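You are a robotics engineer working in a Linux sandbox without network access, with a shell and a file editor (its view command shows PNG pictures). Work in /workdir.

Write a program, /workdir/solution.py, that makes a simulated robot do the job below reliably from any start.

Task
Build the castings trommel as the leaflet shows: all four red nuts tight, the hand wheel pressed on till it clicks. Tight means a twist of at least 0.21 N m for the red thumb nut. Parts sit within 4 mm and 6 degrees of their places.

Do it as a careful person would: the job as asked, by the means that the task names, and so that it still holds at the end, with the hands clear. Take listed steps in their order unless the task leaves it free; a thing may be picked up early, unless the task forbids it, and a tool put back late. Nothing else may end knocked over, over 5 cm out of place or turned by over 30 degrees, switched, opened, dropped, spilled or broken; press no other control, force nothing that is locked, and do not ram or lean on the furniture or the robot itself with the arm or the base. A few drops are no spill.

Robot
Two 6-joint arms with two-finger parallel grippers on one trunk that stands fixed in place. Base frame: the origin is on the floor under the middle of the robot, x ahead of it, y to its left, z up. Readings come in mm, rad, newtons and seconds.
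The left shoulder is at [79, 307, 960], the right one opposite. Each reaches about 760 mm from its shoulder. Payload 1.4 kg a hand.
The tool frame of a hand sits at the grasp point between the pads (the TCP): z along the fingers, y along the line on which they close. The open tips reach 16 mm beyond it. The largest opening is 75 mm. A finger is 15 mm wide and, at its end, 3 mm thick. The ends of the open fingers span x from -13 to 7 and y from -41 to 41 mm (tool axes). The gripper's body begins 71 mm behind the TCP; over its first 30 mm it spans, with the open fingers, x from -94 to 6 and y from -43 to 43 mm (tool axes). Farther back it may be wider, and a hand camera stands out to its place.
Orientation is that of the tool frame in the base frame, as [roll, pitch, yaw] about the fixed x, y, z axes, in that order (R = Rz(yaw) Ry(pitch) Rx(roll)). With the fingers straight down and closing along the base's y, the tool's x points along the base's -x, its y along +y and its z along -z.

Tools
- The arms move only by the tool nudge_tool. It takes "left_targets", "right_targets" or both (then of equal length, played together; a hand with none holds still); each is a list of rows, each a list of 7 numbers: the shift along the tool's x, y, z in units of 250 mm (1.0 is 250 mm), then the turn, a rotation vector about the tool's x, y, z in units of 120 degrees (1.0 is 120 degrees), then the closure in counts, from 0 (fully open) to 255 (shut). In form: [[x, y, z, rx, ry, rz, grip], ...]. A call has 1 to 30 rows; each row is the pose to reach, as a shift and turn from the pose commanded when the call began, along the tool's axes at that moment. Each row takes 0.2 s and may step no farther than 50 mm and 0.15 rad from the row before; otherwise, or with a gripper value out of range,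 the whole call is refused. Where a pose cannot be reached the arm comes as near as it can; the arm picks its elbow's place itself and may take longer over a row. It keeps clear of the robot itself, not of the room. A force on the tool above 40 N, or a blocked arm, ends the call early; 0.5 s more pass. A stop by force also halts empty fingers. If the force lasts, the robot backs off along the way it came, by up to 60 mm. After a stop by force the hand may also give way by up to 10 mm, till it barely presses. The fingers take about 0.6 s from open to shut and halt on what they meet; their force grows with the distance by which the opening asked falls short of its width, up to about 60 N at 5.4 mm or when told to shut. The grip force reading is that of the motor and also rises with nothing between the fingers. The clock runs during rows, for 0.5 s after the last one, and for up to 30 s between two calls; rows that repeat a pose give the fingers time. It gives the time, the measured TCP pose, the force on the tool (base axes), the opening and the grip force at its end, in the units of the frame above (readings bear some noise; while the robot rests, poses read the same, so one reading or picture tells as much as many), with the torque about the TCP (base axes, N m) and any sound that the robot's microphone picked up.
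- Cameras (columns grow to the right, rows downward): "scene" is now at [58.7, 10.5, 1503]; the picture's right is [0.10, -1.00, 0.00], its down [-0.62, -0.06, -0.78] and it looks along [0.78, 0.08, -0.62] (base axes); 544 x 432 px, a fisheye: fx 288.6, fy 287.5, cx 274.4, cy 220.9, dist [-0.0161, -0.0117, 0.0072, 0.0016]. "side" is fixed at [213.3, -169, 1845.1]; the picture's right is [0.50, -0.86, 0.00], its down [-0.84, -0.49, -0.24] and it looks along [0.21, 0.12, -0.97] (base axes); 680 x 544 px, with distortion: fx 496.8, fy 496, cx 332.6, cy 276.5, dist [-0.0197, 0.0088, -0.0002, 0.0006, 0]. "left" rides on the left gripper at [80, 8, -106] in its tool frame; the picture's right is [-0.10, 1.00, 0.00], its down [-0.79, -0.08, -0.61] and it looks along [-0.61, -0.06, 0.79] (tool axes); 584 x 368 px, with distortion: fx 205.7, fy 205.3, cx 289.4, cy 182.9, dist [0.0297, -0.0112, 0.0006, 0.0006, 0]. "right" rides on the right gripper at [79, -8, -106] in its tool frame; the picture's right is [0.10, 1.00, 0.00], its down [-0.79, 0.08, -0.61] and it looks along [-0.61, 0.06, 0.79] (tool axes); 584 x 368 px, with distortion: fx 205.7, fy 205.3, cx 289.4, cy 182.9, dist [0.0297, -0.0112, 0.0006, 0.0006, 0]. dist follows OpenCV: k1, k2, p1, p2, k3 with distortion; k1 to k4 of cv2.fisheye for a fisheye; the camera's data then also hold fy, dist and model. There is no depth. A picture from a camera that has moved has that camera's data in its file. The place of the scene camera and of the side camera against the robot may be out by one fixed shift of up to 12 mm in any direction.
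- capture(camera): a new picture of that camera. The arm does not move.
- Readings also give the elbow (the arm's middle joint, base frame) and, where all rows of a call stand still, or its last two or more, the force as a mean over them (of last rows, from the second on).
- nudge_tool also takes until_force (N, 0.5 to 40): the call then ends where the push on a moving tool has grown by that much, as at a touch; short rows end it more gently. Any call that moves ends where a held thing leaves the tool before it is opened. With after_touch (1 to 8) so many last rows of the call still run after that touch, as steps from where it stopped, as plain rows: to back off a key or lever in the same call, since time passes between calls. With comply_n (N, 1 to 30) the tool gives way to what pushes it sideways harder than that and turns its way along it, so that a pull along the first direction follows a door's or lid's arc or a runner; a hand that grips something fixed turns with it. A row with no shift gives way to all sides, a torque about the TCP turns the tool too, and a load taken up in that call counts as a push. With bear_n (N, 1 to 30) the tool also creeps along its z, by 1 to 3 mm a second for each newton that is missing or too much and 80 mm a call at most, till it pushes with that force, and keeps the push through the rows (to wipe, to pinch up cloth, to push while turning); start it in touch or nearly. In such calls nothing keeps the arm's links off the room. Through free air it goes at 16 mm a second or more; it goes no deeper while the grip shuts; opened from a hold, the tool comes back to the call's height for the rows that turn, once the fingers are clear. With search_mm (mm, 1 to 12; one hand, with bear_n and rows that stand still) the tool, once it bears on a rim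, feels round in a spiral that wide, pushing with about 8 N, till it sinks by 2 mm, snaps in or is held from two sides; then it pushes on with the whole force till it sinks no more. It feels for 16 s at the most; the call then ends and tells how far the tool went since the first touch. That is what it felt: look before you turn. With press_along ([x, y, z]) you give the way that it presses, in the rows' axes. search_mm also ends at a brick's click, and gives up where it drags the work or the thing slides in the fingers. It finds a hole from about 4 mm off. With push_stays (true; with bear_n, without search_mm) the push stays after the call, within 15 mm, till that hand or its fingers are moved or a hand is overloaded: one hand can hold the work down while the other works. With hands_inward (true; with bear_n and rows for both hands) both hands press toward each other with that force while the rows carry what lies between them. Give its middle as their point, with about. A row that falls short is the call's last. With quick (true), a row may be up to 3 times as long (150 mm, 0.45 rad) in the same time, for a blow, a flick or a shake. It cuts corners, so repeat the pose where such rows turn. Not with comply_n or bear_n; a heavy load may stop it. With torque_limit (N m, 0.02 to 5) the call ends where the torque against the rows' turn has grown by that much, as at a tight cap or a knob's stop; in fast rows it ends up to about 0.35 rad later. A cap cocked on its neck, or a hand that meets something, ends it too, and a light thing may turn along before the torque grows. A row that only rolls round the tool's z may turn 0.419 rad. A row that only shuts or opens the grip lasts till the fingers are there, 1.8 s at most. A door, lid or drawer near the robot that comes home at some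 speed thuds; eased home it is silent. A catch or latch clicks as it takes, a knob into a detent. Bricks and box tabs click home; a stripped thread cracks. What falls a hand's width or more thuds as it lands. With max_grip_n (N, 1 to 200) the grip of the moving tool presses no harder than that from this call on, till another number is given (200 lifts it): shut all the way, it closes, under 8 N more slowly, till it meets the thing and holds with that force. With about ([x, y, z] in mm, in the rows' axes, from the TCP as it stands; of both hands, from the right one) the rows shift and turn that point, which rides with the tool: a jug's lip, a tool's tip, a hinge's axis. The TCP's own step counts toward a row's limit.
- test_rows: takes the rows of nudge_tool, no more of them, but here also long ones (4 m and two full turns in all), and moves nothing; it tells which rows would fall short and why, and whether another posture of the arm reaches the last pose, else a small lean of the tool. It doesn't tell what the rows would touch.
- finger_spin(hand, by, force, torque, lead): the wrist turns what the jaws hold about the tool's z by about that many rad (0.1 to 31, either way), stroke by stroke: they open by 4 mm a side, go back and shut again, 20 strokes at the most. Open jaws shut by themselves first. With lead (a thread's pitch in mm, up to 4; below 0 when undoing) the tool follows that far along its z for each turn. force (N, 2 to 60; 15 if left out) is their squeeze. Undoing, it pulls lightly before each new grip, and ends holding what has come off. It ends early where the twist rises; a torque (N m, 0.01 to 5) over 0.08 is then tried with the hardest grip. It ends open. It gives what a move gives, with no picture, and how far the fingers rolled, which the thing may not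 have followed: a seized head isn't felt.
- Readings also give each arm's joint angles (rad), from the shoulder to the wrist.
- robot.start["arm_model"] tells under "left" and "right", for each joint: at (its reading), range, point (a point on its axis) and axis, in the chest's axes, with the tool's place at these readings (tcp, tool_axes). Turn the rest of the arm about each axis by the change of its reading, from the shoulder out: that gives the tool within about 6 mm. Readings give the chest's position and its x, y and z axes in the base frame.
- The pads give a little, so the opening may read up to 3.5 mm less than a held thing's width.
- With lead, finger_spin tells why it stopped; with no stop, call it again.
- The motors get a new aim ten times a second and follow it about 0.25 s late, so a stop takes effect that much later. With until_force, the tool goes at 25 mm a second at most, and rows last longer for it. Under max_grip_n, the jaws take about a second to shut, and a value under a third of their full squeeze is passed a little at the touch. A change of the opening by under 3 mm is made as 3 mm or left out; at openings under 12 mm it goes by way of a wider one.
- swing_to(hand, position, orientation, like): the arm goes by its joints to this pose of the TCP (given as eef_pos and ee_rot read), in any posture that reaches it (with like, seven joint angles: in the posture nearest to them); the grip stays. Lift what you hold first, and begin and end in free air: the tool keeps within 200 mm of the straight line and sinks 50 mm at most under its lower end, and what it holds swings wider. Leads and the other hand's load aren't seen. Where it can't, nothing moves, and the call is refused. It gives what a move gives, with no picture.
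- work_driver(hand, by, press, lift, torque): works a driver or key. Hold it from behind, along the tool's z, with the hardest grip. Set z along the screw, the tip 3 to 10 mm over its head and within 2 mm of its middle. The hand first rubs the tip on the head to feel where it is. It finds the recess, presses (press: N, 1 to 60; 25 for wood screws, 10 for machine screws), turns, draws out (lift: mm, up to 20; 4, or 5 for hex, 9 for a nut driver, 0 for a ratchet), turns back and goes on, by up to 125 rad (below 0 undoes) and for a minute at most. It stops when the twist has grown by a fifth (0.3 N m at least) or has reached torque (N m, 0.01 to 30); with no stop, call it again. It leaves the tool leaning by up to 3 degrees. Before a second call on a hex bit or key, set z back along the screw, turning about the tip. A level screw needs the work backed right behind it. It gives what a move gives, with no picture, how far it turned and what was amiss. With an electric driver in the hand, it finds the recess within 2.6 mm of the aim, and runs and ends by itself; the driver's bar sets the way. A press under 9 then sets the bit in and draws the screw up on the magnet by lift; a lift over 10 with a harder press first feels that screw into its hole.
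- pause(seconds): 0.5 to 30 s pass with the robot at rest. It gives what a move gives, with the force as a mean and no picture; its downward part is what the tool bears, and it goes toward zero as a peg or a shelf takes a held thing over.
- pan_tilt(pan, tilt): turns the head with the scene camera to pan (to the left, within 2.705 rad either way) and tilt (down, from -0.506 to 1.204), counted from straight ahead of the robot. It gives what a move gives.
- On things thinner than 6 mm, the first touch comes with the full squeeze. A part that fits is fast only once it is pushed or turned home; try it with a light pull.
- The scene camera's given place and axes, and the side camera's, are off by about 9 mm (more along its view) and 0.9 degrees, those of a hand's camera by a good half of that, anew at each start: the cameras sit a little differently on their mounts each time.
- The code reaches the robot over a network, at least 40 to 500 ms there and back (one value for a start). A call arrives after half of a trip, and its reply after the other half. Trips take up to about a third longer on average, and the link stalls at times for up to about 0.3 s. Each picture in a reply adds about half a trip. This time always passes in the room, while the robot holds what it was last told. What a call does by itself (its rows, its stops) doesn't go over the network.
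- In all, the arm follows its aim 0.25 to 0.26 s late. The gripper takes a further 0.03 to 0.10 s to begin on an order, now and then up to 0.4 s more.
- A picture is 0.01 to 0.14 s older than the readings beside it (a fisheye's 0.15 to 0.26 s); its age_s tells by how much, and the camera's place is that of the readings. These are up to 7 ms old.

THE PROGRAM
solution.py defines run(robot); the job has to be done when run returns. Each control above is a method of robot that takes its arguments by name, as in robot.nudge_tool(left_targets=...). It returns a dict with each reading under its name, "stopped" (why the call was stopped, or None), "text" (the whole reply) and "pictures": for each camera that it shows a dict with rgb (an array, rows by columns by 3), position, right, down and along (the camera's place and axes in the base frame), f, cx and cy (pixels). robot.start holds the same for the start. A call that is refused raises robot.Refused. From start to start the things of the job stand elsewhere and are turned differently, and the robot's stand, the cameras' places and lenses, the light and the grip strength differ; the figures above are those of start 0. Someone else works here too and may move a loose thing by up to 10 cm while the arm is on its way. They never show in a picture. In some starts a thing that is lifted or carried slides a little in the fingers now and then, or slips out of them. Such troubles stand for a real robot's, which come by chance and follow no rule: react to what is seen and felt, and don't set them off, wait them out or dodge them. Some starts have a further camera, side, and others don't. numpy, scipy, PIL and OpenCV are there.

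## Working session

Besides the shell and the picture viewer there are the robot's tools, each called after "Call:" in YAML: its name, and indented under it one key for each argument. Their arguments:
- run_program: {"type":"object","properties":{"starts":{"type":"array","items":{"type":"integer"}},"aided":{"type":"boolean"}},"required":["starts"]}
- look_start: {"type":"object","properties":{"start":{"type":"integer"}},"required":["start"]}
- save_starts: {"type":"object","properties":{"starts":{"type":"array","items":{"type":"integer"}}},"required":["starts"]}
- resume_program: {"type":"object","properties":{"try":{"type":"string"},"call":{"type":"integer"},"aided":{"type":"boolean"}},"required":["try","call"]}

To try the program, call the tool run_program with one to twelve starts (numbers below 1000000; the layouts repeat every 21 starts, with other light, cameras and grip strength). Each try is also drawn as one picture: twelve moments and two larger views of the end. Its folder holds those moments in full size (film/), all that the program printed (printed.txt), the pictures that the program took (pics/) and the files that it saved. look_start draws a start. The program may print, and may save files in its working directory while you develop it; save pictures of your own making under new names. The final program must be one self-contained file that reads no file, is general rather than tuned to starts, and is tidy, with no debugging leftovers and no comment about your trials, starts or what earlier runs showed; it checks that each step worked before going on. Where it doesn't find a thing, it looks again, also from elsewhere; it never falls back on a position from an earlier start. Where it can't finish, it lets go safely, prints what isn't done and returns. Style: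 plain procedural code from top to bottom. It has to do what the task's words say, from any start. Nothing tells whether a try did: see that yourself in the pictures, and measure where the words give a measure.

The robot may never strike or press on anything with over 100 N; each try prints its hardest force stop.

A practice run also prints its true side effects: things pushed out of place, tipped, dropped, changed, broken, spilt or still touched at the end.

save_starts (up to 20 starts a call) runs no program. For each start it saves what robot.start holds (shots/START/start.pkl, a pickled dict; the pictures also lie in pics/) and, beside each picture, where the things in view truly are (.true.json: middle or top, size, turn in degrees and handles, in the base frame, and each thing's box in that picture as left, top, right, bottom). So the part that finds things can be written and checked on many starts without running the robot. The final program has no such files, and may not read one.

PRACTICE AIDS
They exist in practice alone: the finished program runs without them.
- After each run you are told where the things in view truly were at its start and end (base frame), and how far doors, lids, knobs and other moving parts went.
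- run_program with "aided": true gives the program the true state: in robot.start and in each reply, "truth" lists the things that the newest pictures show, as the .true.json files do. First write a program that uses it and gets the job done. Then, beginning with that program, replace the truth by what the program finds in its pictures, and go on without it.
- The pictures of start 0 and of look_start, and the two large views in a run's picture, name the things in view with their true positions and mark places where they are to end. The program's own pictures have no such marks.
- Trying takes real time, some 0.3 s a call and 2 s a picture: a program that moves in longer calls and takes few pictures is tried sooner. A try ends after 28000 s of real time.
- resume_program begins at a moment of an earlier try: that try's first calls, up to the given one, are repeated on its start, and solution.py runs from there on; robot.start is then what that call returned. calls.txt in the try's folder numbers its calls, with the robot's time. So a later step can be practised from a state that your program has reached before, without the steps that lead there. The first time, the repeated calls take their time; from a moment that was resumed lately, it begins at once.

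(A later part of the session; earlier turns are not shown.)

```bash
cd /workdir && cat src/k_work.py src/b_parts.py
```

```text
# ---------------------------------------------------------------- the bed

FEET = np.array([(x, y, 0) for x in (-140, 140) for y in (-80, 80)])
HANDLES = np.array([(x, y, 34) for x, y in STUDS])
STUD_GRASPS = (spins(24)[:, None] @ [grasp['G'] for grasp in pinches([DOWN], 7, 12, flips=[0], most=10)]).reshape(-1, 4, 4)


def plan_drag(beds):
    """The best grasps for the two hands on the two studs while the bed goes through these poses, and their cost."""
    bed, choices, big = the('bed'), [], RADII > 9
    for hand, handle in zip(WORLD['hands'], HANDLES):
        tools = at(*apply(beds, handle).T)[:, None] @ STUD_GRASPS
        costs = np.max([tool_costs(hand, row, 22.0, 5 * Z, obstacles(bed) + [dict(bed, T=T), ROOM]) for row, T in zip(tools, beds)], 0)
        costs += 4 * np.maximum(0.45 - joint_room(joints_for(hand, tools)), 0).max(0)
        best = np.argsort(costs)[:40]
        ends = tools[[0, -1]][:, best]
        balls = [balls_of(hand, joints_for(hand, row), 22.0)[:, big] for row in np.r_[tools[:, best], shifted(ends, way_back(ends))]]
        choices.append((costs[best], tools[0, best], np.float32(balls)))
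    (left_costs, left_tools, left_balls), (right_costs, right_tools, right_balls) = choices
    gap = np.min([(norm(a[:, None, :, None] - b[None, :, None]) - RADII[big] - RADII[big, None]).min((2, 3))
                  for a, b in zip(left_balls, right_balls)], 0)
    costs = left_costs[:, None] + right_costs + np.where(gap > 12, 0.003 * np.maximum(55 - gap, 0) ** 2, np.inf)
    i, k = np.unravel_index(costs.argmin(), costs.shape)
    note('drag option', cost=costs[i, k], gap=gap[i, k], tilts=np.array([angle(T[:3, 2], -Z) for T in (left_tools[i], right_tools[k])]) / DEG)
    return costs[i, k], [inv(bed['T']) @ left_tools[i], inv(bed['T']) @ right_tools[k]]


def drag_bed(goal):
    """Slides the bed by its two studs, bearing part of its weight, as far toward the goal as one hold allows."""
    bed, hands = the('bed'), WORLD['hands']
    for share in (1, 0.55, 0.3):
        end = between(bed['T'], goal, share)
        cost, grasps = plan_drag(np.array([between(bed['T'], end, s) for s in np.linspace(0, 1, 6)]))
        if cost < 4:
            break
    if cost == np.inf:
        raise RuntimeError('the hands cannot both reach the bed')
    for hand, grasp in sorted(zip(hands, grasps), key=lambda pair: -(bed['T'] @ pair[1])[0, 3]):
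        reach_for(hand, bed, grasp, 22.0)
        set_fingers(hand, SHUT, max_grip_n=200)
    start, tools, pull = bed['T'], [hand['T'] for hand in hands], 5.0
    first = apply(start, HANDLES)
    now = start
    for _ in range(40):
        way = norm(apply(end, HANDLES) - apply(now, HANDLES)).max()
        if way < 6 or min(hand['width'] for hand in hands) < 2:
            break
        ahead = between(now, end, min(15 / way, 1))
        slide, step = unit(apply(ahead, FEET) - apply(now, FEET)), apply(ahead, HANDLES) - apply(now, HANDLES)
        moment, arms = np.cross(FEET @ now[:3, :3].T, slide).mean(0), HANDLES * X @ ahead[:3, :3].T
        forces = pull / 2 * (slide.mean(0) + np.cross(moment, arms) / norm(arms[0]) ** 2) * [1, 1, 0]
        forces += min(0.8 * pull, 7) * Z
        together(hands, [leading(hand, [shifted(tool, by)], force)[0]
                         for hand, tool, by, force in zip(hands, tools, apply(ahead, HANDLES) - first, forces)])
        studs = np.array([apply(hand['T'] @ inv(tool), point) for hand, tool, point in zip(hands, tools, first)])
        missing = ((apply(ahead, HANDLES) - studs) * step).sum() / np.sqrt(2 * (step ** 2).sum())
        pull = np.clip(pull + 0.08 * missing, 3, 20)
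        now = at(*studs.mean(0)[:2], start[2, 3]) @ rz(np.arctan2(*(studs[1] - studs[0])[1::-1]))
        note('drag', now=np.r_[now[:2, 3], yaw_of(now) / DEG], pull=pull, F=norm(forces), z=studs[:, 2] - first[:, 2], w=np.array([h['width'] for h in hands]))
    ease(hands)
    suppose(bed, now, spread(6, 6, 0.3, 0.1, 0.1, 4), bed)
    for board in things_of(*BOARDS):
        board['found'] = False
    for hand in hands:
        measure(snapshot(hand['camera']), [bed], 0.3, rough=2)
    for board in things_of(*BOARDS):
        loosen(board, spread(10, 10, 0.1, 0.05, 0.05, 3))
    for hand in hands:
        open_up(hand)
    note('dragged', bed=np.r_[bed['T'][:2, 3], yaw_of(bed['T']) / DEG], end=np.r_[end[:2, 3], yaw_of(end) / DEG])


def askew():
    return abs(wrap(yaw_of(the('bed')['T']) + PI / 2))


def place_bed():
    """Turns the bed to face the robot and draws it within easy reach, once the parts in its way are set aside."""
    bed, front, WORLD['sweep'] = the('bed'), table_front(), []
    y, near = np.mean([board['T'][1, 3] for board in things_of(*BOARDS)]), np.clip(front + 110, 410, 430)
    if askew() < 12 * DEG and bed['T'][0, 3] < near + 48:
        return
    mind_tall_things()
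    stages = [at(near, y, bed['T'][2, 3]) @ rz(-PI / 2)]
    if askew() > 25 * DEG:
        stages.insert(0, at(max(min(bed['T'][0, 3], front + 175) - near, 0)) @ stages[0])
    WORLD['sweep'] = [between(A, B, s) for A, B in zip([bed['T']] + stages, stages) for s in np.linspace(0, 1, 15)]
    for thing in sorted(loose_parts(), key=lambda thing: -centre_of(thing)[2]):
        skin = apply(thing['T'], skin_of(thing))
        if under_bed(skin, 10).any() and ground_under(skin).min() == TABLE:
            set_aside(thing)
    for hand in WORLD['hands']:
        park(hand)
    for stage, most in zip(stages, (40, 25)[-len(stages):]):
        for _ in range(4):
            if norm(apply(stage, HANDLES) - apply(bed['T'], HANDLES)).max() > most:
                drag_bed(stage)
    WORLD['sweep'] = []
    take_stock()
    if askew() > 12 * DEG or bed['T'][0, 3] > near + 48:
        raise RuntimeError('the bed has not come within easy reach')


# ---------------------------------------------------------------- the nuts

THREAD, PITCH = 7.5, 1.25
RUNNING_GRIP = 25.0
# The twist that a tight nut must show: the 0.21 N m asked for, the joints' friction in the reading, and a margin.
TIGHT = 0.95
SEATED = 0.38


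def plan_strokes(nut, seat):
    """The hand, the angle of the longest clear stroke, and the tool's pose at its middle in the frame of the nut's seat."""
    grasps, options = np.array([grasp['G'] for grasp in NUT_GRASPS]), []
    poses = at(z=1) @ spins(48)[:, None] @ grasps
    for hand in WORLD['hands']:
        costs = tool_costs(hand, seat @ poses, 39.0, 8 * Z, obstacles(nut) + [ROOM], poses.size)
        for count in range(5, 26):
            worst, sweep = costs[(np.arange(48)[:, None] + np.arange(count)) % 48].max(1), (count - 1) * PI / 24
            worth = count * (1 - 1.3 * (grasps[:, 0, 2] ** 2 + grasps[:, 1, 2] ** 2)) / (1 + 0.6 * worst) * ((count < 8) | (worst < 0.35))
            first, k = np.unravel_index(worth.argmax(), worth.shape)
            options.append((worth.max(), hand, sweep, rz(sweep / 2) @ poses[first, k]))
    worth, hand, sweep, grasp = max(options, key=lambda option: option[0])
    note('plan strokes', hand=hand['name'], cost=sweep / DEG, k=int(round(angle(grasp[:3, 2], -Z) / DEG)), spot=False, closing=np.arctan2(grasp[1, 1], grasp[0, 1]) / DEG)
    if worth == 0:
        raise RuntimeError('there is no room to turn a nut')
    return hand, sweep, grasp


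def stroke(hand, seat, grasp, first, last, grip):
    """Opens the fingers, takes them to the first angle about the nut, shuts them and turns the nut on to the last."""
    now = yaw_of(inv(seat) @ hand['T'] @ inv(grasp))
    back, forth = (np.linspace(a, b, int(abs(b - a) / 0.33) + 2)[1:] for a, b in ((now, first), (first, last)))
    poses = plain_pose(hand, aimed(hand, leading(hand, seat @ rz(np.r_[back, forth]) @ grasp, -Z)))
    legs = [rows_to(hand['aim'], [plain_pose(hand, hand['q'])], turn=0.42)]
    for leg in (poses[:len(back)], poses[[len(back) - 1]], poses[len(back) - 1:]):
        legs.append(rows_to(legs[-1][-1], leg, turn=0.42))
    done = play([(hand, sum(legs, []), np.repeat([hand['opening'], 38, 38, SHUT], [len(leg) for leg in legs]))], quick=True, max_grip_n=grip)
    miss = (inv(seat) @ hand['T'] - rz(last) @ grasp)[:3, 3]
    note('stroke', by=(first - last) / DEG, M=hand['torque'][2], w=hand['width'], miss=miss)
    if not (done and 23 < hand['width'] < 32 and miss[2] < 7 and norm(miss) < 15):
        raise RuntimeError('the fingers have lost their hold on a nut')


def run_down(hand, seat, grasp, sweep, height, doubtful):
    """Runs the nut down from this height with a grip that slips before it can harm the thread, in short strokes over the doubtful end."""
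    twists = [0.0]
    while height > 0 and not (twists[-1] > SEATED and (height < doubtful or twists[-2] > SEATED)):
        turn = sweep if height - sweep * PITCH / (2 * PI) > doubtful else min(sweep, PI / 4)
        stroke(hand, seat, grasp, turn / 2, -turn / 2, RUNNING_GRIP)
        height -= turn * PITCH / (2 * PI)
        twists.append(hand['torque'][2])
    note('run down', left=height)


def tighten(hand, seat, grasp, sweep):
    """Turns the nut on in small steps with the hardest grip, till it is tight or the stroke ends. Returns the greatest twist."""
    stroke(hand, seat, grasp, sweep / 2, sweep / 2, 200)
    tool, turn, twists = inv(seat) @ hand['T'], 0.0, [0.0]
    while turn < sweep and twists[-1] < TIGHT:
        turn += np.clip((TIGHT + 0.3 - twists[-1]) / 8, 0.05, 0.12)
        if not follow(hand, leading(hand, [seat @ rz(-turn) @ tool])):
            raise RuntimeError('the arm was stopped at a nut')
        twists.append(hand['torque'][2])
    note('snug', w=hand['width'], r=np.rint(100 * np.array(twists[1:])).astype(int))
    ease([hand])
    return max(twists)


def nut_height(hand, nut, goal, guess):
    """Measures how high the nut is over its seat."""
    bed = goal['base']
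    T = bed['T'] @ goal['place'] @ at(z=guess) @ rz(yaw_of(inv(bed['T']) @ hand['T'] @ ACROSS))
    suppose(nut, T, spread(0.4, 0.4, 2.5, 0.7, 0.7, 15), bed, bed)
    seen = measure(look(hand['camera'], bed), [nut], 0.3)['good']
    note('nut height first', h=offset_of(nut, goal)[2], seen=seen)
    if not (seen and offset_of(nut, goal)[2] < guess + 2) and not inspect(nut) and not seen:
        suppose(nut, nut['T'], NUDGED, GROUND)
        nut['found'] = False
        raise RuntimeError('a nut has come off')
    note('nut height', h=offset_of(nut, goal)[2])
    return offset_of(nut, goal)[2]


def screw_on(nut, goal):
    """Sets the nut on its thread, runs it down and tightens it."""
    bed, fresh = goal['base'], not nut['on']
    if fresh:
        mount(nut, dict(goal, place=goal['place'] @ at(z=THREAD)))
    hand, sweep, grasp = plan_strokes(nut, bed['T'] @ goal['place'])
    park(other_hand(hand))
    tool = bed['T'] @ goal['place'] @ grasp
    if not fresh:
        travel(hand, joints_for(hand, shifted(tool, way_back(tool))), 44.0)
    height = THREAD if fresh else nut_height(hand, nut, goal, THREAD / 2)
    reach_for(hand, bed, goal['place'] @ grasp, 44.0)
    seat, twists, tight = bed['T'] @ goal['place'], [], False
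    run_down(hand, seat, grasp, sweep, *((height + 0.3, 0.9 * PITCH) if fresh else (height + 1.5, 3.0)))
    while len(twists) < 9 and not tight:
        twists.append(tighten(hand, seat, grasp, min(sweep, PI / 2)))
        tight = twists[-1] >= TIGHT or sum(twist > 0.7 * TIGHT for twist in twists) > 3
    open_up(hand)
    if not tight or nut_height(hand, nut, goal, 0) > 2.5:
        raise RuntimeError('a nut is not tight on its seat')


# ---------------------------------------------------------------- the hand wheel

DRUM_PLACE = at(-90, 0, 115.8) @ ry(PI / 2)


def hold_drum(hand, drum):
    """Takes the drum by the top of its ring at the feed end and holds it down on the rollers."""
    costs, tools = pick_costs(hand, drum, drum['T'], [dict(grasp, G=at(z=-85) @ grasp['G']) for grasp in RING_GRASPS])
    if costs.min() == np.inf:
        raise RuntimeError('the drum cannot be held')
    reach_for(hand, drum, inv(drum['T']) @ tools.reshape(-1, 4, 4)[(costs - 0.5 * tools[..., 2, 3]).argmin()], 28.0)
    set_fingers(hand, SHUT, max_grip_n=200)
    if not 5 < hand['width'] < 13:
        raise RuntimeError('the fingers missed the drum')
    tool = hand['T']
    together([hand], leading(hand, [shifted(tool, -Z)], -6 * Z), 0.02)
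    return tool


def centre_drum(hand, tool):
    """Slides the drum, which the hand holds by its ring, to the middle of its play between the flanges."""
    bed, push = the('bed'), 0.0
    for _ in range(8):
        look(hand['camera'], bed)
        miss = STUDS[0][0] - apply(inv(bed['T']) @ hand['T'], PADS)[0]
        note('centre', miss=miss)
        if abs(miss) < 1.0:
            break
        push = np.clip(push + 0.3 * miss, -4, 4) * (push * miss >= 0)
        along = bed['T'][:3, 0]
        glide(hand, shifted(tool, (miss + (hand['T'] - tool)[:3, 3] @ along) * along), 2, push * along)


def squeeze(wheel, goal, ring, force):
    """Pushes the wheel onto the shaft, or pulls it, while the other hand holds against it. Returns the wheel's height over its place."""
    hand, axis, height = wheel['hand'], axis_of(goal), max(offset_of(wheel, goal)[2], 0)
    helper = other_hand(hand)
    together([hand, helper], [leading(hand, [tool_at(wheel, goal, height - np.sign(force))], -force * axis)[0],
                              leading(helper, [shifted(ring, -Z)], 0.9 * force * axis - (5 + 0.3 * abs(force)) * Z)[0]], 0.02)
    note('press', F=force, off=offset_of(wheel, goal), tilt=misfit(wheel, goal)[1] / DEG, helper=(helper['T'] - ring)[:3, 3], w=helper['width'])
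    return offset_of(wheel, goal)[2]


def press_on(wheel, goal):
    """Presses the wheel onto the shaft till it clicks, tries it with a light pull, and sets the drum right again."""
    drum = goal['base']
    if not wheel['on']:
        fetch(wheel, goal)
        hand, goal = wheel['hand'], bring_over(wheel, goal)
        helper, clicks = other_hand(hand), WORLD['clicks']
        approach(hand, tool_at(wheel, goal, goal['entry']), 12 * axis_of(goal), 8)
        look_on(wheel, goal, hand['camera'])
        ring = hold_drum(helper, drum)
        enter(wheel, goal)
        seat(wheel, goal)
        for force in range(6, 37, 3):
            if squeeze(wheel, goal, ring, force) > 16 - force > 0 or WORLD['clicks'] > clicks:
                break
        ease([hand, helper])
        fast = all(squeeze(wheel, goal, ring, -pull) < 4 + 0.6 * pull for pull in ([5] if WORLD['clicks'] > clicks else [5, 10]))
        ease([hand, helper])
        if not fast:
            glide(hand, tool_at(wheel, goal, goal['entry'] + 12), 4)
            raise RuntimeError('the wheel is not fast on the shaft')
        open_up(hand)
        suppose(wheel, drum['T'] @ goal['place'], NUDGED / 4, drum, drum)
    else:
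        helper = WORLD['hands'][0]
        ring = hold_drum(helper, drum)
    centre_drum(helper, ring)
    open_up(helper)
    check_place(helper, drum, dict(base=the('bed'), place=DRUM_PLACE))


# ---------------------------------------------------------------- the parts

PAINTS = dict(grey=(-0.1, 0.01, 0), steel=(-0.3, -0.05, 0.05), white=(0.1, 0.02, 0.02), black=(-1.3, 0.05, 0.02),
              wood=(0.07, 0.14, 0.22), beech=(-0.14, 0.29, 0.4), yellow=(-0.25, 0.18, 0.85), orange=(-0.25, 0.52, 0.47),
              brass=(-0.3, 0.25, 0.6), red=(-0.35, 0.65, 0.14), green=(-0.55, -0.32, 0.15), blue=(-0.5, -0.43, -0.46))
TABLE, BOARD = 740.0, 9.0
STUDS, RODS, SOCKET = [(-85, 0), (85, 0)], [(-45, 76.2), (45, 76.2)], (-128.8, 0)
CRADLES = [(x, y) for x in (114, 52) for y in (12.4, 78.4)]
POST_PEGS = [(-119, -1.5), (-69, -1.5)]
PEGS = [(x, y, 3.2, 21) for x in (-119, -59) for y in (-73, -138)] + [(x, y, 3.4, 34) for x, y in POST_PEGS] + [(31, 42, 5, 19)]


def rounded(a, b, r):
    return [(sx * (a - r + r * np.cos(t)), sy * (b - r + r * np.sin(t)))
            for sx, sy in ((1, 1), (-1, 1), (-1, -1), (1, -1)) for t in (np.arange(4) * PI / 6)[::sx * sy]]


def lobed(r, n):
    return [(r * np.cos(a + b), r * np.sin(a + b)) for a in (np.arange(n) + 0.5) * 2 * PI / n for b in (-0.75 / n, 0.75 / n)]


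def forks(paint, T, z0, floor, top):
    """The two slotted cheeks that bear a roller."""
    pieces = []
    for x0, x1 in ((10.6, 15), (-15, -10.6)):
        pieces.append((paint, box(x0, x1, -11, 11, z0, floor, T)))
        pieces += [(paint, prism([(4 * s, floor), (11 * s, floor), (11 * s, top), (6.5 * s, top), (4 * s, top - 4)], x0, x1,
                                 T @ rz(PI / 2) @ rx(PI / 2))) for s in (1, -1)]
    return pieces


def socket(paint, T):
    return paint, box(-14.5, 14.5, -14.5, 14.5, -0.2, 24.1, T), box(-10.1, 10.1, -10.1, 10.1, -0.2, 24.15, T)


def bed_pieces():
    pieces = [('green', box(-152, 152, -91.7, 91.7, 3.6, 13.8)), socket('green', at(*SOCKET, 14))]
    pieces += [('black', box(-1, 1, -1, 1, 0, 3.6, at(x, y))) for x in (130, -130) for y in (70, -70)]
    pieces += [('green', box(x - 1.2, x + 1.2, -59.6, 59.6, 13.8, 19)) for x in (-102.4, -67.8, 0, 67.8, 102.4, 150)]
    pieces += [('green', box(x0, x1, y - 1.2, y + 1.2, 13.8, 19)) for y in (58.4, -58.4) for x0, x1 in ((-66.6, 66.6), (103.6, 148.8))]
    return pieces + [('steel', rod(3.3, 13.8, 42.4, at(*p))) for p in STUDS] + [('steel', rod(3.8, 13.8, 140, at(*p))) for p in RODS]


def pan_pieces(paint, half):
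    return [(paint, prism(rounded(half, 55, 5), 0, 32), prism(rounded(half - 1.8, 53.2, 3.2), 2, 32.05))]


def drum_pieces():
    return ([('blue', rod(56, z, z + 10), rod(43, z - 0.05, z + 10.05)) for z in (0, 85, 170)]
            + [('blue', rod(12, 170, 192)), ('steel', rod(6, 192, 204)), ('grey', rod(46, 10, 170), rod(45, 9.95, 170.05))])


def hopper_pieces():
    side = rx(PI / 2)
    return [('grey', prism([(-13, 0), (5, 0), (5, 77), (-13, 81.6)], -9, 9, side)),
            ('grey', prism([(-30, 86), (30, 70.5), (30, 94), (8, 130), (-30, 130)], -28, 28, side),
             prism([(-28.2, 87.3), (30.05, 72.3), (30.05, 94.02), (8.03, 130.05), (-28.2, 130.05)], -26.2, 26.2, side))]


def finger_pieces(side, sections):
    cuts = [[(x0, side * y0, z), (x1, side * y0, z), (x1, side * y1, z), (x0, side * y1, z)] for z, x0, x1, y0, y1 in sections]
    return [('black', loft(a, b)) for a, b in zip(cuts, cuts[1:])]


SHAPES = dict(
    table=make_shape([('grey', box(0, 3000, -1500, 1500, -0.5, 0))], 8),
    leaflet=make_shape([('white', box(0, 1, -210, 210, 0, 303, ry(23 * DEG)))], 8),
    left_board=make_shape([('wood', box(-142, 142, -170, 170, 0, BOARD)), socket('wood', at(-61.5, -79, 5))]
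                          + [piece for p in CRADLES for piece in forks('wood', at(*p), BOARD, 26, 36)], 4),
    right_board=make_shape([('wood', box(-142, 142, -170, 170, 0, BOARD))]
                           + [('wood', rod(r, BOARD, top, at(x, y))) for x, y, r, top in PEGS], 4),
    bed=make_shape(bed_pieces(), 3),
    stand=make_shape([('grey', box(-15, 15, -58, 58, 0, 12), rod(5.2, -0.05, 12.05))]
                     + forks('grey', at(0, 42), 12, 41.4, 53) + forks('grey', at(0, -42), 12, 41.4, 53), 2),
    roller=make_shape([('yellow', rod(14.9, -7.5, 7.5)), ('yellow', rod(18, 7.5, 9)), ('yellow', rod(18, -9, -7.5)),
                       ('steel', rod(3.3, -16, 16))], 2),
    nut=make_shape([('brass', rod(9, 0, 6.2)), ('red', prism(lobed(15, 6), 6.2, 14.6)),
                    ('red', prism(lobed(15, 6), 14.6, 16, top=lobed(13.8, 6)), rod(4.3, 14, 16.05))], 2),
    post=make_shape([('white', rod(9, 0, 94), rod(4.45, -0.05, 94.05))]),
    black_pan=make_shape(pan_pieces('black', 30)),
    orange_pan=make_shape(pan_pieces('orange', 30)),
    white_pan=make_shape(pan_pieces('white', 20.5)),
    brush=make_shape([piece for s in (1, -1) for piece in (
        ('beech', box(0, 78 * s, -2, 20, 0, 16), rod(5.2, -0.05, 16.05, at(45 * s, 9))),
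        ('black', box(10.6 * s, 74 * s, -19.3, -2, 0.3, 11.3)))]),
    drum=make_shape(drum_pieces(), 4),
    hopper=make_shape(hopper_pieces()),
    wheel=make_shape([('black', rod(12, 0, 14.4)), ('black', rod(27.2, 14.4, 23.2)),
                      ('black', prism(circle(27.2, 28), 23.2, 25.2, top=circle(25.4, 28)))]))

FINGER = [(13.7, -4.5, 7.4, -0.6, 2.3), (-10.4, -26, 7.9, 0.1, 6), (-22.9, -35.3, 8.1, 0.6, 10.2), (-35.4, -46.1, 8.3, 1.1, 15.6)]
FINGERS = [make_shape(finger_pieces(side, FINGER), 1.5) for side in (1, -1)]
FINGER_ROOTS = [make_shape(finger_pieces(side, [(-33, -48, 9, 0, 16), (-56, -80, 9, 0, 29)]), 500) for side in (1, -1)]
PALM = make_shape([('black', box(-94, 8, -66, 66, -101, -55))], 500)

ON_SIDE = [rx(PI / 2), rx(-PI / 2), ry(PI / 2), ry(-PI / 2)]
OTHER_RESTS = dict(stand=[ry(PI / 2)], roller=[rx(PI / 2), rx(25 * DEG)], nut=[ry(PI / 2), ry(50 * DEG), rx(PI)],
                   post=[rx(PI / 2)], brush=[rx(-PI / 2)], drum=[rx(PI / 2)], wheel=[rx(43 * DEG), rx(PI)],
                   hopper=[rx(76 * DEG), rx(-76 * DEG), ry(70 * DEG), ry(-79 * DEG), rx(PI)] + ON_SIDE,
                   black_pan=[ry(PI / 2)], orange_pan=[ry(PI / 2)], white_pan=[ry(PI / 2)])
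# Let go like this, a thing tips upright by itself.
LEANING = dict(nut=ry(18 * DEG), stand=ry(15 * DEG), brush=rx(-15 * DEG), black_pan=ry(20 * DEG), orange_pan=ry(20 * DEG), white_pan=ry(20 * DEG))
PERIODS = dict(stand=PI, roller=PI, nut=PI / 3, black_pan=PI, orange_pan=PI, white_pan=PI)
```

```bash
cd /workdir && cat src/e_know.py; cat dev/harness.py; cat dev/x6.py
```

```text
# ---------------------------------------------------------------- what is known: one Kalman filter over arms, cameras and things

WORLD = {}
SLACK = spread(0.7, 0.7, 0.7, 0.2, 0.2, 0.2)
ARM_ERRORS = block_diag(spread(8, 8, 6, 0.7, 0.7, 0.7), np.diag((np.array([0.6, 0.6, 0.6, 2.5, 1.8, 1.8, 0.3, 0.3, 0.7, 0.6]) * DEG) ** 2),
                        spread(1, 1, 1, 0.2, 0.2, 0.2), SLACK)
BOARDS = ('left_board', 'right_board')
LANDMARKS = ('bed', *BOARDS)


def enrol(block, C):
    block['slot'] = len(WORLD['P']) + np.arange(len(C))
    WORLD['P'] = block_diag(WORLD['P'], C)
    WORLD['blocks'].append(block)
    return block


def things_of(*kinds):
    return [thing for kind in kinds for thing in WORLD['things'] if thing['kind'] == kind]


def the(kind):
    return things_of(kind)[0]


def centre_of(thing):
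    return apply(thing['T'], thing['shape']['centre'])


def joint_errors(q):
    """How the joints' true angles differ from their readings: six offsets, and four sags under the arm's weight."""
    _, lean, elbow, bend, tip, _ = np.moveaxis(q, -1, 0)
    hand, forearm = np.sin(lean + elbow + bend) * np.cos(tip), np.sin(lean + elbow - ELBOW_BEND)
    M = np.zeros(np.shape(q) + (10,)) + np.eye(6, 10)
    M[..., 1, 6], M[..., 2, 7] = 0.85 * np.sin(lean) + 0.5 * forearm + 0.2 * hand, forearm + 0.4 * hand
    M[..., 3, 8], M[..., 4, 9] = hand, np.cos(lean + elbow + bend) * np.sin(tip)
    return M


def frame_errors(hand):
    e = hand['errors']
    return twist(e[:6], hand['shoulder']), twist(e[16:22] + e[22:], np.zeros(3))


def true_pose(hand, q):
    base, tool = frame_errors(hand)
    return base @ plain_pose(hand, q + joint_errors(q) @ hand['errors'][6:16]) @ tool


def joints_for(hand, T):
    """The joint readings at which the tool truly has this pose."""
    base, tool = frame_errors(hand)
    q = plain_joints(hand, inv(base) @ T @ inv(tool))
    return q - joint_errors(q - hand['errors'][6:12]) @ hand['errors'][6:16]


def refresh():
    for block in WORLD['blocks']:
        if 'errors' in block:
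            block['T'] = true_pose(block, block['q'])
            block['parts'] = [dict(shape=shape, T=block['T'] @ at(0, side * block['width'] / 2), on=block, mask=True, rim=-33)
                              for side, shape in zip((1, -1, 1, -1, 0), FINGERS + FINGER_ROOTS + [PALM])]
        else:
            block['T'] = block['on']['T'] @ block['local'] if block['on'] else block['local']


def sway(block, centre):
    """How a block's pose, as a twist about the centre, depends on all the errors."""
    H, p, axes = np.zeros((6, len(WORLD['P']))), block['T'][:3, 3], np.kron(np.eye(2), block['T'][:3, :3])
    if 'errors' in block:
        joints = jacobian(block, block['q']) @ joint_errors(block['q'])
        H[:, block['slot']] = recentre(p, centre) @ np.c_[recentre(block['shoulder'], p), joints, axes, axes]
        return H
    if 'slot' in block:
        H[:, block['slot']] = recentre(centre_of(block), centre) @ axes
    return H + sway(block['on'], centre) if block['on'] else H


def doubt(thing, other):
    H = sway(thing, centre_of(thing)) - sway(other, centre_of(thing))
    return H @ WORLD['P'] @ H.T


def learn(H, info, pull, floor=np.zeros((6, 6))):
    """Takes in a measure of H times the errors, given as its information matrix and that times the measure."""
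    PH = WORLD['P'] @ H.T
    gain = PH @ inv(np.eye(len(H)) + info @ (H @ PH + floor))
    P = WORLD['P'] - gain @ info @ PH.T
    WORLD['P'] = (P + P.T) / 2
    for block in WORLD['blocks']:
        change = gain[block['slot']] @ pull
        if 'errors' in block:
            block['errors'] = block['errors'] + change
        else:
            block['local'] = block['local'] @ twist(change, block['shape']['centre'])
    refresh()


def restate(block, H, C):
    """From now on the block's errors are H times the errors so far, and more of covariance C."""
    P, slot = WORLD['P'], block['slot']
    rows = H @ P
    P[slot], P[:, slot] = rows, rows.T
    P[np.ix_(slot, slot)] = rows @ H.T + C


def suppose(thing, T, C, beside, on=None, kept=np.eye(6)):
    """Takes the thing to be at T, within C (in the base's axes) of its place beside a block, and to ride on a hand or the bed."""
    centre = apply(T, thing['shape']['centre'])
    H, back = sway(beside, centre) - (sway(on, centre) if on else 0), np.kron(np.eye(2), T[:3, :3].T)
    restate(thing, back @ kept @ H, back @ C @ back.T)
    thing.update(local=inv(on['T']) @ T if on else T, on=on, hand=on if on and 'errors' in on else None, found=True)
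    refresh()


def loosen(thing, C):
    suppose(thing, thing['T'], C, thing, thing['on'])


def note_readings(reply):
    for hand in WORLD['hands']:
        name, s = hand['name'], -hand['side']
        j = reply[name + '_joint angles']
        q = np.array([s * j[0], j[1], j[3], j[4], s * (j[5] - PI / 2), s * j[6]])
        read, T = pose(Rotation.from_euler('xyz', reply[name + '_ee_rot']).as_matrix(), reply[name + '_eef_pos']), plain_pose(hand, q)
        J = jacobian(hand, q)
        q = q + J.T @ np.linalg.solve(J @ J.T + np.diag([400, 400, 400, 1.5, 1.5, 1.5]) ** 2, twist_of(read @ inv(T), T[:3, 3]))
        kept = np.r_[np.ones(22), np.full(6, np.exp(-0.02 - norm(q - hand['q']) / 0.7))]
        H = np.zeros((28, len(WORLD['P'])))
        H[:, hand['slot']] = np.diag(kept)
        restate(hand, H, ARM_ERRORS * (1 - kept ** 2))
        hand.update(q=q, errors=hand['errors'] * kept, width=reply[name + '_width'], torque=np.array(reply[name + '_ft_torque']))
    refresh()


def add_camera(name, local, C, hand=None):
    return enrol(dict(name=name, local=local, T=local, on=hand, hand=hand, shape=dict(centre=np.zeros(3))), C)


def add_hands(start):
    for name, side, mount in (('left', 1, (-0.4966, -0.5472, 1.601)), ('right', -1, (-0.534, -0.484, 1.4153))):
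        hand = enrol(dict(name=name, side=side, shoulder=np.array([60, 300 * side, 960.0]), q=np.zeros(6), errors=np.zeros(28),
                          opening=75.0, holds=None, looks=0), ARM_ERRORS)
        hand['camera'] = add_camera(name, pose(rotv(mount), (79.5, 7.8 * side, -106.4)), spread(4, 4, 4.5, 0.35, 0.35, 0.35), hand)
        WORLD['hands'].append(hand)
    note_readings(start)
    for hand in WORLD['hands']:
        hand['aim'] = plain_pose(hand, hand['q'])


def add_thing(kind):
    thing = enrol(dict(kind=kind, shape=SHAPES[kind], local=np.eye(4), T=np.eye(4), on=None, hand=None, found=False), np.eye(6))
    WORLD['things'].append(thing)
    return thing


def known():
    return [thing for thing in WORLD['things'] if thing['found']]


def scene_of(camera):
    return known() + [part for hand in WORLD['hands'] for part in hand['parts'] if camera['hand']]


def measure(view, group, least=0.4, loose=np.zeros((6, 6)), rough=1.0):
    """Matches a rigid group of things to the view and, if they fit well enough, learns from it. Returns the fit."""
    camera, centre = view['camera'], centre_of(group[0])
    view['T'] = camera['T']
    H = sway(group[0], centre) - sway(camera, centre)
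    sight, size = centre - camera['T'][:3, 3], group[0]['shape']['radius']
    blur = rough * (0.15 + 0.2 * norm(sight) / view['focal'][0])
    floor = block_diag(np.eye(3) + np.outer(sight, sight) * (0.6 / size) ** 2, np.eye(3) / size ** 2) * blur ** 2
    fit = match(view, group, scene_of(camera), centre, 1.5 * H @ WORLD['P'] @ H.T + floor + loose, most=max(400 // len(group), 120))
    fit['good'] = fit['score'] > least
    if fit['good']:
        if loose.any():
            loosen(group[0], loose)
        learn(H, fit['info'], fit['pull'], floor)
        view['T'] = camera['T']
    return fit


# ======== dev harness
import pickle, os, time, sys, traceback, glob
DEV = dict(n=0, f=open('log.txt', 'w', buffering=1), snaps=open('snaps.pkl', 'wb'), t=0, t0=time.time(), pending=None, truth=[], fits=[])
np.set_printoptions(precision=1, suppress=True, linewidth=200)
cv2.setNumThreads(1)
START = int(os.getcwd().split('start')[-1].split('_')[0])
def note(tag, **k):
    DEV['f'].write('%4d %5.0f %s %s\n' % (DEV['n'], DEV['t'], tag, ' '.join('%s=%s' % (a, '%.2f' % b if isinstance(b, float) else b) for a, b in k.items())))
def _flush():
    p = DEV['pending']
    if p:
        p.update(cam=p['cam']['T'], things=[(t['kind'], t['T'], bool(t['hand'])) for t in known()], hands=[(h['T'], h['width'], h['q'], h['errors']) for h in WORLD['hands']], fits=DEV['fits'])
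        pickle.dump(p, DEV['snaps']); DEV['snaps'].flush()
        note('  .pic', c=p['name'], f=' '.join('%s:%.2f(%.1f)' % f for f in DEV['fits']))
    DEV.update(pending=None, fits=[])
_call = call
def call(name, **k):
    _flush()
    r = _call(name, **k); DEV['n'] += 1; DEV['t'] = r.get('t', DEV['t'])
    if r.get('stopped') or 'out of reach' in r['text'] or any(w in r['text'] for w in ('heard', 'sound', 'click', 'thud', 'crack')) or name == 'finger_spin' or 'search_mm' in k:
        note('!! ' + name, stopped=r.get('stopped'), text=' | '.join(l for l in r['text'].split('\n') if not any(l.startswith(a) for a in ('left_', 'right_', 'chest', 't:', 'head'))))
    if name == 'capture':
        pic = r['pictures'][k['camera']]
        cam = WORLD.get('head', dict(T=None)) if k['camera'] == 'scene' else WORLD['hands'][k['camera'] == 'right']['camera']
        DEV['pending'] = dict(n=DEV['n'], name=k['camera'], cam=cam, truth=r.get('truth'), pic={a: b for a, b in pic.items() if a != 'rgb'}, png=cv2.imencode('.png', pic['rgb'], [16, 1])[1])
    else:
        pickle.dump(dict(n=DEV['n'], call=name, k=k, r={a: b for a, b in r.items() if a not in ('pictures', 'truth')}, q=[h['q'] for h in WORLD['hands']], aim=[h.get('aim') for h in WORLD['hands']]), DEV['snaps'])
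    return r
_measure = measure
def measure(view, group, *a, **k):
    f = _measure(view, group, *a, **k)
    DEV['fits'].append((group[0].get('kind', 'fing')[:5] + '+' * (len(group) > 1), f['score'], norm(f['d'][:3])))
    return f
def checkpoint(tag):
    _flush(); keep = {k: v for k, v in WORLD.items() if k not in ('robot', 'views')}
    pickle.dump(keep, open('cp_%d.pkl' % DEV['n'], 'wb')); note('== ' + tag, real='%.0f' % (time.time() - DEV['t0']), cpu='%.0f' % time.process_time())
def print(*a): note('ERROR' if a[0] == 'Trouble:' else 'SAID', e=' '.join(map(str, a[a[0] == 'Trouble:':])))
_persist = persist
def persist(action, *a, **k):
    r = _persist(action, *a, **k); checkpoint('%s %s' % (a[1]['kind'] if a else action.__name__, r)); return r
_take_stock = take_stock
def take_stock():
    _take_stock()
    note('found', r=' '.join('%s%s' % (t['kind'][:3], '%.0f' % (100 * max(r[0] for r in t['results'])) if t.get('results') else '') + '?' * (not t['found']) for t in WORLD['things']), marks=np.array([np.r_[t['T'][:2, 3], yaw_of(t['T']) / DEG] for t in things_of('table', *LANDMARKS)]).ravel())
def begin(robot, resume=None):
    WORLD['robot'] = robot
    if robot.start.get('t', 1) > 0:
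        WORLD.update(pickle.load(open(resume, 'rb')), views=[]); DEV['n'] = int(resume.split('cp_')[-1][:-4])
        for t in WORLD['things']: t['shape'] = SHAPES[t['kind']]
        return True
    wake_up(robot); persist(take_stock)
def step(i):
    action, kind, place, entry = STEPS[i]
    goal = dict(base=the('drum' if kind == 'wheel' else 'bed'), place=place, entry=entry)
    return action, min((t for t in things_of(kind) if not t['on']), key=lambda t: (not t['found'], norm(offset_of(t, goal)))), goal
def do(*ii, tries=3):
    for i in ii:
        s = step(i)
        if not persist(do_step, *s, tries=tries): raise RuntimeError('gave up')
    return s
full_run = run
def run(robot):
    try: experiment(robot)
    except Exception: note('CRASH', e=traceback.format_exc())
    _flush(); DEV['snaps'].close()
# forced drops: step number -> which carrying move (1 = the lift, 2 = the first travel)
DROPS = {1: {2: 1, 4: 2, 11: 2}, 2: {5: 1, 9: 2, 18: 2}, 5: {3: 2, 12: 1, 16: 2}, 6: {6: 2, 14: 1}, 8: {7: 2, 8: 2, 17: 2}, 9: {10: 1, 11: 1, 15: 2},
         12: {4: 1, 12: 2, 18: 1}, 14: {2: 2, 5: 2, 16: 1, 13: 2}, 15: {9: 1, 11: 2}, 16: {3: 1, 6: 2, 17: 2}, 17: {10: 2, 12: 2, 14: 2, 18: 2}, 18: {7: 1, 15: 1}}.get(START % 21, {})
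_follow = follow
def follow(hand, q, opening=None, stride=45.0):
    if hand['holds'] and DEV.get('drop', 0) > 0 and hand['holds']['kind'] == DEV['dropkind']:
        DEV['drop'] -= 1
        if DEV['drop'] == 0:
            q = q[:int(RANDOM.integers(4, 9))] if len(q) > 7 else q
            rows = rows_to(hand['aim'], plain_pose(hand, aimed(hand, q)), stride); rows += [rows[-1]] * 2
            play([(hand, rows, np.r_[np.zeros(len(rows) - 3), [min(hand['width'] + 12, 75)] * 3])])
            note('FORCED DROP', kind=hand['holds']['kind'], at=centre_of(hand['holds']))
            WORLD['due'] = 0.0
            set_fingers(hand, SHUT); WORLD.pop('due', 0)
            return _follow(hand, q[-1:])
    return _follow(hand, q, opening, stride)
def experiment(robot):
    wake_up(robot)
    if not (persist(take_stock) and persist(place_bed)): return
    bad = 0
    for number, (action, kind, place, entry) in enumerate(STEPS):
        goal = dict(base=the('drum' if kind == 'wheel' else 'bed'), place=place, entry=entry)
        thing = min((thing for thing in things_of(kind) if not thing['on']),
                    key=lambda thing: (not thing['found'], kind == 'nut' and thing['T'][2, 2] < 0.9, norm(offset_of(thing, goal))))
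        DEV.update(drop=DROPS.get(number, 0), dropkind=kind)
        if not persist(do_step, action, thing, goal, tries=4):
            persist(clear_hands); bad += 1
            if kind in ('stand', 'drum') or bad > 1: break
    persist(clear_hands)
    print('end', bad)
```

```bash
cd /workdir && cat src/g_move.py
```

```text
# ---------------------------------------------------------------- keeping clear

FINGER_BALLS = np.array([(x, r, z, r) for z, x0, r, n in ((14.5, -8, 1.5, 3), (9, -12, 1.8, 4), (3, -16, 2.2, 4), (-4, -21, 2.6, 4),
                                                         (-12, -28, 3.3, 5), (-21, -37, 4.7, 5), (-32, -50, 7, 5), (-44, -70, 10, 5))
                         for x in np.linspace(x0 + r, 7.5 - r, n)] + [(x, 12, -60, 14) for x in np.linspace(-86, -4, 5)])
HAND_BALLS = np.array([(x, y, -80, 19) for x in np.linspace(-84, -9, 4) for y in (-28, 0, 28)]
                      + [(-44, 0, -120, 35), (-44, 0, -165, 35), (15, 0, -117, 14), (38, 0, -117, 14), (60, 0, -117, 15), (87, 0, -116, 23)])
LINK_BALLS = [(4, (-65, 0, 0), 40), (3, (-45, 0, 35), 40), (3, (0, 0, 0), 48), (2, (-60, 0, 180), 38), (2, (-60, 0, 110), 38),
              (2, (-20, 0, 20), 65), (1, (0, 0, 170), 42), (1, (0, 0, 90), 42), (1, (0, 0, 0), 62)]
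RADII = np.r_[FINGER_BALLS[:, 3], FINGER_BALLS[:, 3], HAND_BALLS[:, 3], [r for _, _, r in LINK_BALLS]]
ROOM = dict(T=np.eye(4), shape=make_shape([('grey', box(-120, 180, -435, 435, 796, 868)), ('grey', box(-90, 45, -80, 80, 0, 1500)),
                                           ('grey', rod(76, 860, 965, at(60, 300))), ('grey', rod(76, 860, 965, at(60, -300))),
                                           ('grey', box(0, 1200, 800, 900, 0, 1500)), ('grey', box(0, 1200, -900, -720, 0, 1500))], 500))


def gaps(points, radii, things, far=40.0):
    """For each ball its distance from the nearest of the things, up to far."""
    flat, radii = points.reshape(-1, 3).astype(np.float32), np.broadcast_to(radii, points.shape[:-1]).ravel()
    gap, low, high = np.full(len(flat), far), flat.min(0, initial=1e4), flat.max(0, initial=-1e4)
    for thing in things:
        shape, centre, r = thing['shape'], centre_of(thing), radii + thing.get('berth', 0)
        if norm(np.clip(centre, low, high) - centre) < shape['radius'] + far + 65:
            local = apply(inv(thing['T']).astype(np.float32), flat)
            x, y, z = (np.abs(local - np.float32(shape['centre'])) - np.float32(shape['half'])).T
            near = np.flatnonzero(np.maximum(np.maximum(x, y), z) - r < gap)
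            for k in np.array_split(near, len(near) // 4000 + 1)[:len(near)]:
                d = np.maximum.reduceat(local[k] @ np.float32(shape['planes'][:, :3].T) - np.float32(shape['walls']), shape['first'], 1)
                gap[k] = np.minimum(gap[k], np.maximum(d[:, 0::2], -d[:, 1::2]).min(1) - r[k])
    return gap.reshape(points.shape[:-1])


def balls_of(hand, q, opening):
    """The centres of balls that fill the fingers, the hand and the arm, for each row of joint angles."""
    base, tool = frame_errors(hand)
    frames = links(hand, q + joint_errors(q) @ hand['errors'][6:16])
    T, finger = base @ frames[-1] @ tool, FINGER_BALLS[:, :3] + np.multiply.outer(opening, Y)[..., None, :] / 2
    arm = np.stack([apply(base @ frames[k], p) for k, p, _ in LINK_BALLS], 1)
    return np.concatenate([apply(T, finger), apply(T, finger * [1, -1, 1]), apply(T, HAND_BALLS[:, :3]), arm], 1)


def obstacles(*but):
    return [thing for thing in known() if not thing['hand'] and not any(thing is other for other in but)] + [ROOM]


def is_tall(thing):
    return thing['kind'] in ('drum', 'hopper') and not thing['on'] and thing['T'][2, 2] > 0.9


def skin_of(thing):
    points = thing['shape']['points']
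    return points[::len(points) // 150 + 1]


def clearance(hand, q, opening, things, carried=None, alone=False):
    """For each row of joint angles, how far the arm and what it carries stay from things, itself and the other arm."""
    balls = balls_of(hand, q, opening)
    gap, big = gaps(balls[:, :-3], RADII[:-3], things).min(1), np.r_[1, 41, np.flatnonzero(RADII > 9)]
    pairs = [(big[:-9], balls[:, -3:], RADII[-3:])]
    if not alone:
        other = other_hand(hand)
        pairs.append((big, balls_of(other, other['q'][None], other['width'])[:, big], RADII[big]))
    for mine, theirs, radii in pairs:
        gap = np.minimum(gap, (norm(balls[:, mine, None] - theirs[:, None]) - RADII[mine, None] - radii).min((1, 2)))
    if carried:
        skin = apply(true_pose(hand, q) @ carried['local'], skin_of(carried))
        gap = np.minimum(gap, gaps(skin, 0.0, things).min(1))
        gap = np.minimum(gap, (norm(skin[:, ::5, None] - balls[:, None, -6:]) - RADII[-6:]).min((1, 2)))
    return gap


def other_hand(hand):
    return WORLD['hands'][hand is WORLD['hands'][0]]


def joint_room(q):
    """How far the joints are from their limits, and the elbow from being straight."""
    return np.minimum(np.minimum(q - LOWEST, HIGHEST - q).min(-1), 0.5 * (q[..., 2] - ELBOW_BEND - 0.25))


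# ---------------------------------------------------------------- moving

SHUT = 0.0
PARKED = np.array([0.35, -0.3, 1.5, 1.2, 0, 0])
BACKLASH = np.array([5, 9, 9, 8, 5, 5]) / 1000
STIFFNESS = np.array([80, 80, 80, 10, 10, 10]) * 1000.0
DRUM_WEIGHT = 1.5


def call(name, **arguments):
    reply = getattr(WORLD['robot'], name)(**arguments)
    if 't' in reply:
        note_readings(reply)
    WORLD['clicks'] += any(line.startswith('heard') and ('click' in line or 'snap' in line) for line in reply['text'].split('\n'))
    return reply


def play(moves, **options):
    """Plays (hand, poses, openings) together, one row for each pose. Tells whether all the rows ran."""
    count = max(len(poses) for _, poses, _ in moves)
    for first in range(0, count, 30):
        targets = {}
        for hand, poses, openings in moves:
            k = np.arange(first, min(first + 30, count)).clip(0, len(poses) - 1)
            steps, openings = inv(hand['aim']) @ np.asarray(poses)[k], np.broadcast_to(openings, len(poses))[k]
            turns = Rotation.from_matrix(steps[:, :3, :3]).as_rotvec() / (120 * DEG)
            targets[hand['name'] + '_targets'] = np.c_[steps[:, :3, 3] / 250, turns, np.clip(255 - 3.4 * openings, 0, 255)].tolist()
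            hand.update(aim=poses[k[-1]], opening=openings[-1])
        reply = call('nudge_tool', **targets, **options)
        if reply['stopped'] or 'out of reach' in reply['text']:
            for hand, _, _ in moves:
                hand['aim'] = plain_pose(hand, hand['q'])
            return False
    return True


def rows_to(start, poses, stride=45.0, turn=0.14):
    """The poses, with more put between them where they lie over a stride or a turn apart."""
    rows = []
    for A, B in zip([start] + list(poses), poses):
        d = twist_of(B @ inv(A), A[:3, 3])
        count = int(max(norm(d[:3]) / stride, norm(d[3:]) / turn)) + 1
        rows += [between(A, B, (k + 1) / count) for k in range(count)]
    return rows


def aimed(hand, q):
    """The joint angles to command for these: within their limits, and bearing the drum's weight if the hand holds it."""
    thing = hand['holds']
    if thing and thing['kind'] == 'drum':
        heights = apply(plain_pose(hand, q[..., None, :] + np.eye(7, 6) / 1000) @ thing['local'], thing['shape']['centre'])[..., 2]
        q = q + DRUM_WEIGHT * 1000 * (heights[..., :6] - heights[..., 6:]) / STIFFNESS
    return np.clip(q, LOWEST + [0, 0, 0.3, 0, 0, 0], HIGHEST)


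def follow(hand, q, opening=None, stride=45.0):
    rows = rows_to(hand['aim'], plain_pose(hand, aimed(hand, q)), stride)
    done, thing = play([(hand, rows, hand['opening'] if opening is None else opening)]), hand['holds']
    if thing and not done:
        set_fingers(hand, SHUT)
    if thing and hand['width'] < min(0.5 * hand['grip'], 4):
        suppose(thing, thing['T'], spread(20, 20, 20, 20, 20, 20), GROUND)
        thing['found'], hand['holds'] = False, None
        raise RuntimeError('the ' + thing['kind'] + ' slipped out of the fingers')
    return done


def together(hands, goals, stride=0.03):
    """Takes the aims of the arms evenly to these joint angles."""
    ends = np.array([(plain_joints(hand, hand['aim']), aimed(hand, q)) for hand, q in zip(hands, goals)])
    count = int(np.abs(np.diff(ends, axis=1)).max() / stride) + 2
    return play([(hand, rows_to(hand['aim'], plain_pose(hand, np.linspace(*pair, count + 1)[1:])), hand['opening'])
                 for hand, pair in zip(hands, ends)])


def ease(hands):
    """Lets the arms stop pressing."""
    for _ in range(3):
        if max(np.abs((plain_joints(hand, hand['aim']) - aimed(hand, hand['q'])) / BACKLASH).max() for hand in hands) > 3:
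            together(hands, [hand['q'] for hand in hands], 0.05)


def set_fingers(hand, opening, **options):
    play([(hand, [hand['aim']] * 2, opening)], **options)


def spaced(hand, corners, stride, eased=False):
    """Joint angles along a broken line, about a stride apart for the hand."""
    dense = np.concatenate([np.linspace(a, b, 12) for a, b in zip(corners, corners[1:])])
    poses = plain_pose(hand, dense)
    turns = norm(np.diff(poses[:, :3, :3], axis=0).reshape(-1, 9)) / 2 ** 0.5
    way = np.r_[0, np.cumsum(np.maximum(norm(np.diff(poses[:, :3, 3], axis=0)), 320 * turns) + 1e-6)]
    steps = np.ones(int(way[-1] / stride) + 1)
    marks = np.cumsum(np.r_[0.35, 0.7, steps[2:], 0.65, 0.3, 0.1] if eased else np.r_[0, steps])
    return np.stack([np.interp(marks / marks[-1] * way[-1], way, column) for column in dense.T], 1)


def detours(hand, ends):
    """Pairs of joint angles by which to go between these ends: none, then lifted ever higher and drawn in, then by chance."""
    lift, draw, tools = np.array([0, -1, 0, 1, 0, 0]) / 430, np.array([0, -0.5, 1, -0.5, 0, 0]), true_pose(hand, ends)
    rises = np.maximum(np.subtract.outer((0, 860, 920, 980, 1050, 1130), tools[:, 2, 3]), 25)[..., None]
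    lifted = np.stack([joints_for(hand, shifted(tools, rises * Z)), ends + rises * lift, ends + rises * lift + 0.5 * draw], 1)
    rises, draws = np.moveaxis(RANDOM.uniform((0, -0.3), (340, 1), (50, 2, 1, 2)), -1, 0)
    chance = ends + rises * lift + draws * draw + RANDOM.normal(size=(50, 2, 6)) * 0.15
    pairs = np.r_[[ends], lifted.reshape(-1, 2, 6), chance[plain_pose(hand, chance)[..., 2, 3].max(1).argsort()]]
    return np.clip(pairs, LOWEST + [0.02, 0.02, 0.5, 0.02, 0.02, 0.02], HIGHEST - 0.02)


def route(hand, goal, opening):
    """Rows of joint angles along a clear way to the goal, closer together where the way is narrow or the load heavy."""
    things, best = [dict(thing, berth=10 * is_tall(thing)) for thing in obstacles()[:-1]] + [ROOM], (-np.inf, None)
    for pair in detours(hand, np.array([hand['q'], goal])):
        corners = np.r_[[hand['q']], pair, [goal]]
        q = spaced(hand, corners, 16)
        gap, count = clearance(hand, q, opening, things, hand['holds']), np.arange(len(q))
        due = np.minimum(np.minimum(gap[0] + 3 * count, gap[-1] + 3 * count[::-1]) - 1, 24)
        if gap.min() > min(gap[0], gap[-1], 8) - 2:
            heights = plain_pose(hand, corners)[:, 2, 3]
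            best = max(best, ((gap - due).min() - (heights.max() - max(*heights[::3], 1050)).clip(0) / 30, corners), key=lambda option: option[0])
        if best[0] > -1:
            break
    if best[1] is None:
        raise RuntimeError('no clear way for the ' + hand['name'] + ' arm')
    note('route', short=best[0], top=true_pose(hand, best[1])[:, 2, 3].max()) if hand['holds'] or best[0] < -1 else 0
    return spaced(hand, best[1], 42 if best[0] > -1 and hand['holds'] is not the('drum') else 22, eased=True)


def travel(hand, goal, opening=None):
    """Takes the arm to these joint angles along a clear way."""
    opening = hand['opening'] if opening is None else opening
    for _ in range(3):
        if follow(hand, np.r_[route(hand, goal, max(opening, hand['width'] * bool(hand['holds']))), [goal]], opening):
            return
    raise RuntimeError('the ' + hand['name'] + ' arm was stopped on its way')


def park(hand):
    goal = PARKED * [hand['side'], 1, 1, 1, 1, 1]
    if np.abs(hand['q'] - goal).max() > 0.1:
        travel(hand, goal)


def shifted(T, by):
    return at(*np.moveaxis(by, -1, 0)) @ T


def approach(hand, T, back, short=0.0, stride=9.0, force=None):
    """Brings the tool in a straight line, against back and as long as that, to T, each joint coming from one side so that its lag is known.
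    Where it is to stop short of T, in free air, it learns from that how far the tool hangs off its aim."""
    count = int(norm(back) / stride) + 2
    left = np.r_[1, 1, np.linspace(1, 0, count + 1)[:-1], 0.5 / count, 0.15 / count, 0]
    line = joints_for(hand, shifted(T, np.outer(left + short / norm(back), back)))
    lag = BACKLASH * np.sign(joints_for(hand, T) - joints_for(hand, shifted(T, 4 * unit(back))) + 1e-9)
    q = line + np.outer(np.r_[-1.5, -1.5, 0.5, np.ones(len(line) - 3)], lag)
    if force is not None:
        q = np.r_[q, q[-1] + np.outer([0.3, 0.7, 1], force @ jacobian(hand, q[-1])[:3] / STIFFNESS)]
    done = follow(hand, q, stride=20)
    if done and short:
        miss = plain_pose(hand, hand['q']) @ inv(plain_pose(hand, line[-1]))
        note('hang', by=(miss @ hand['aim'] - hand['aim'])[:3, 3], turn=norm(logr(miss)) / DEG)
        hand['aim'] = miss @ hand['aim'] if norm(logr(miss)) > 2 * DEG else pose(hand['aim'], (miss @ hand['aim'])[:3, 3])
    return done


def leading(hand, poses, force=np.zeros(3)):
    """Joint angles to command, so that the tool goes through the poses against the joints' friction and presses with the force."""
    q = joints_for(hand, np.array(poses))
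    lag = np.clip(8 * np.diff(q, axis=0, prepend=[hand['q']]), -BACKLASH, BACKLASH)
    return q + lag + np.array([force @ jacobian(hand, row)[:3] for row in q]) / STIFFNESS


def glide(hand, T, stride=10.0, force=np.zeros(3)):
    """Moves the tool in a straight line from where it is to T."""
    return follow(hand, leading(hand, rows_to(hand['T'], [between(hand['T'], T, 0.06), T], stride), force))
```

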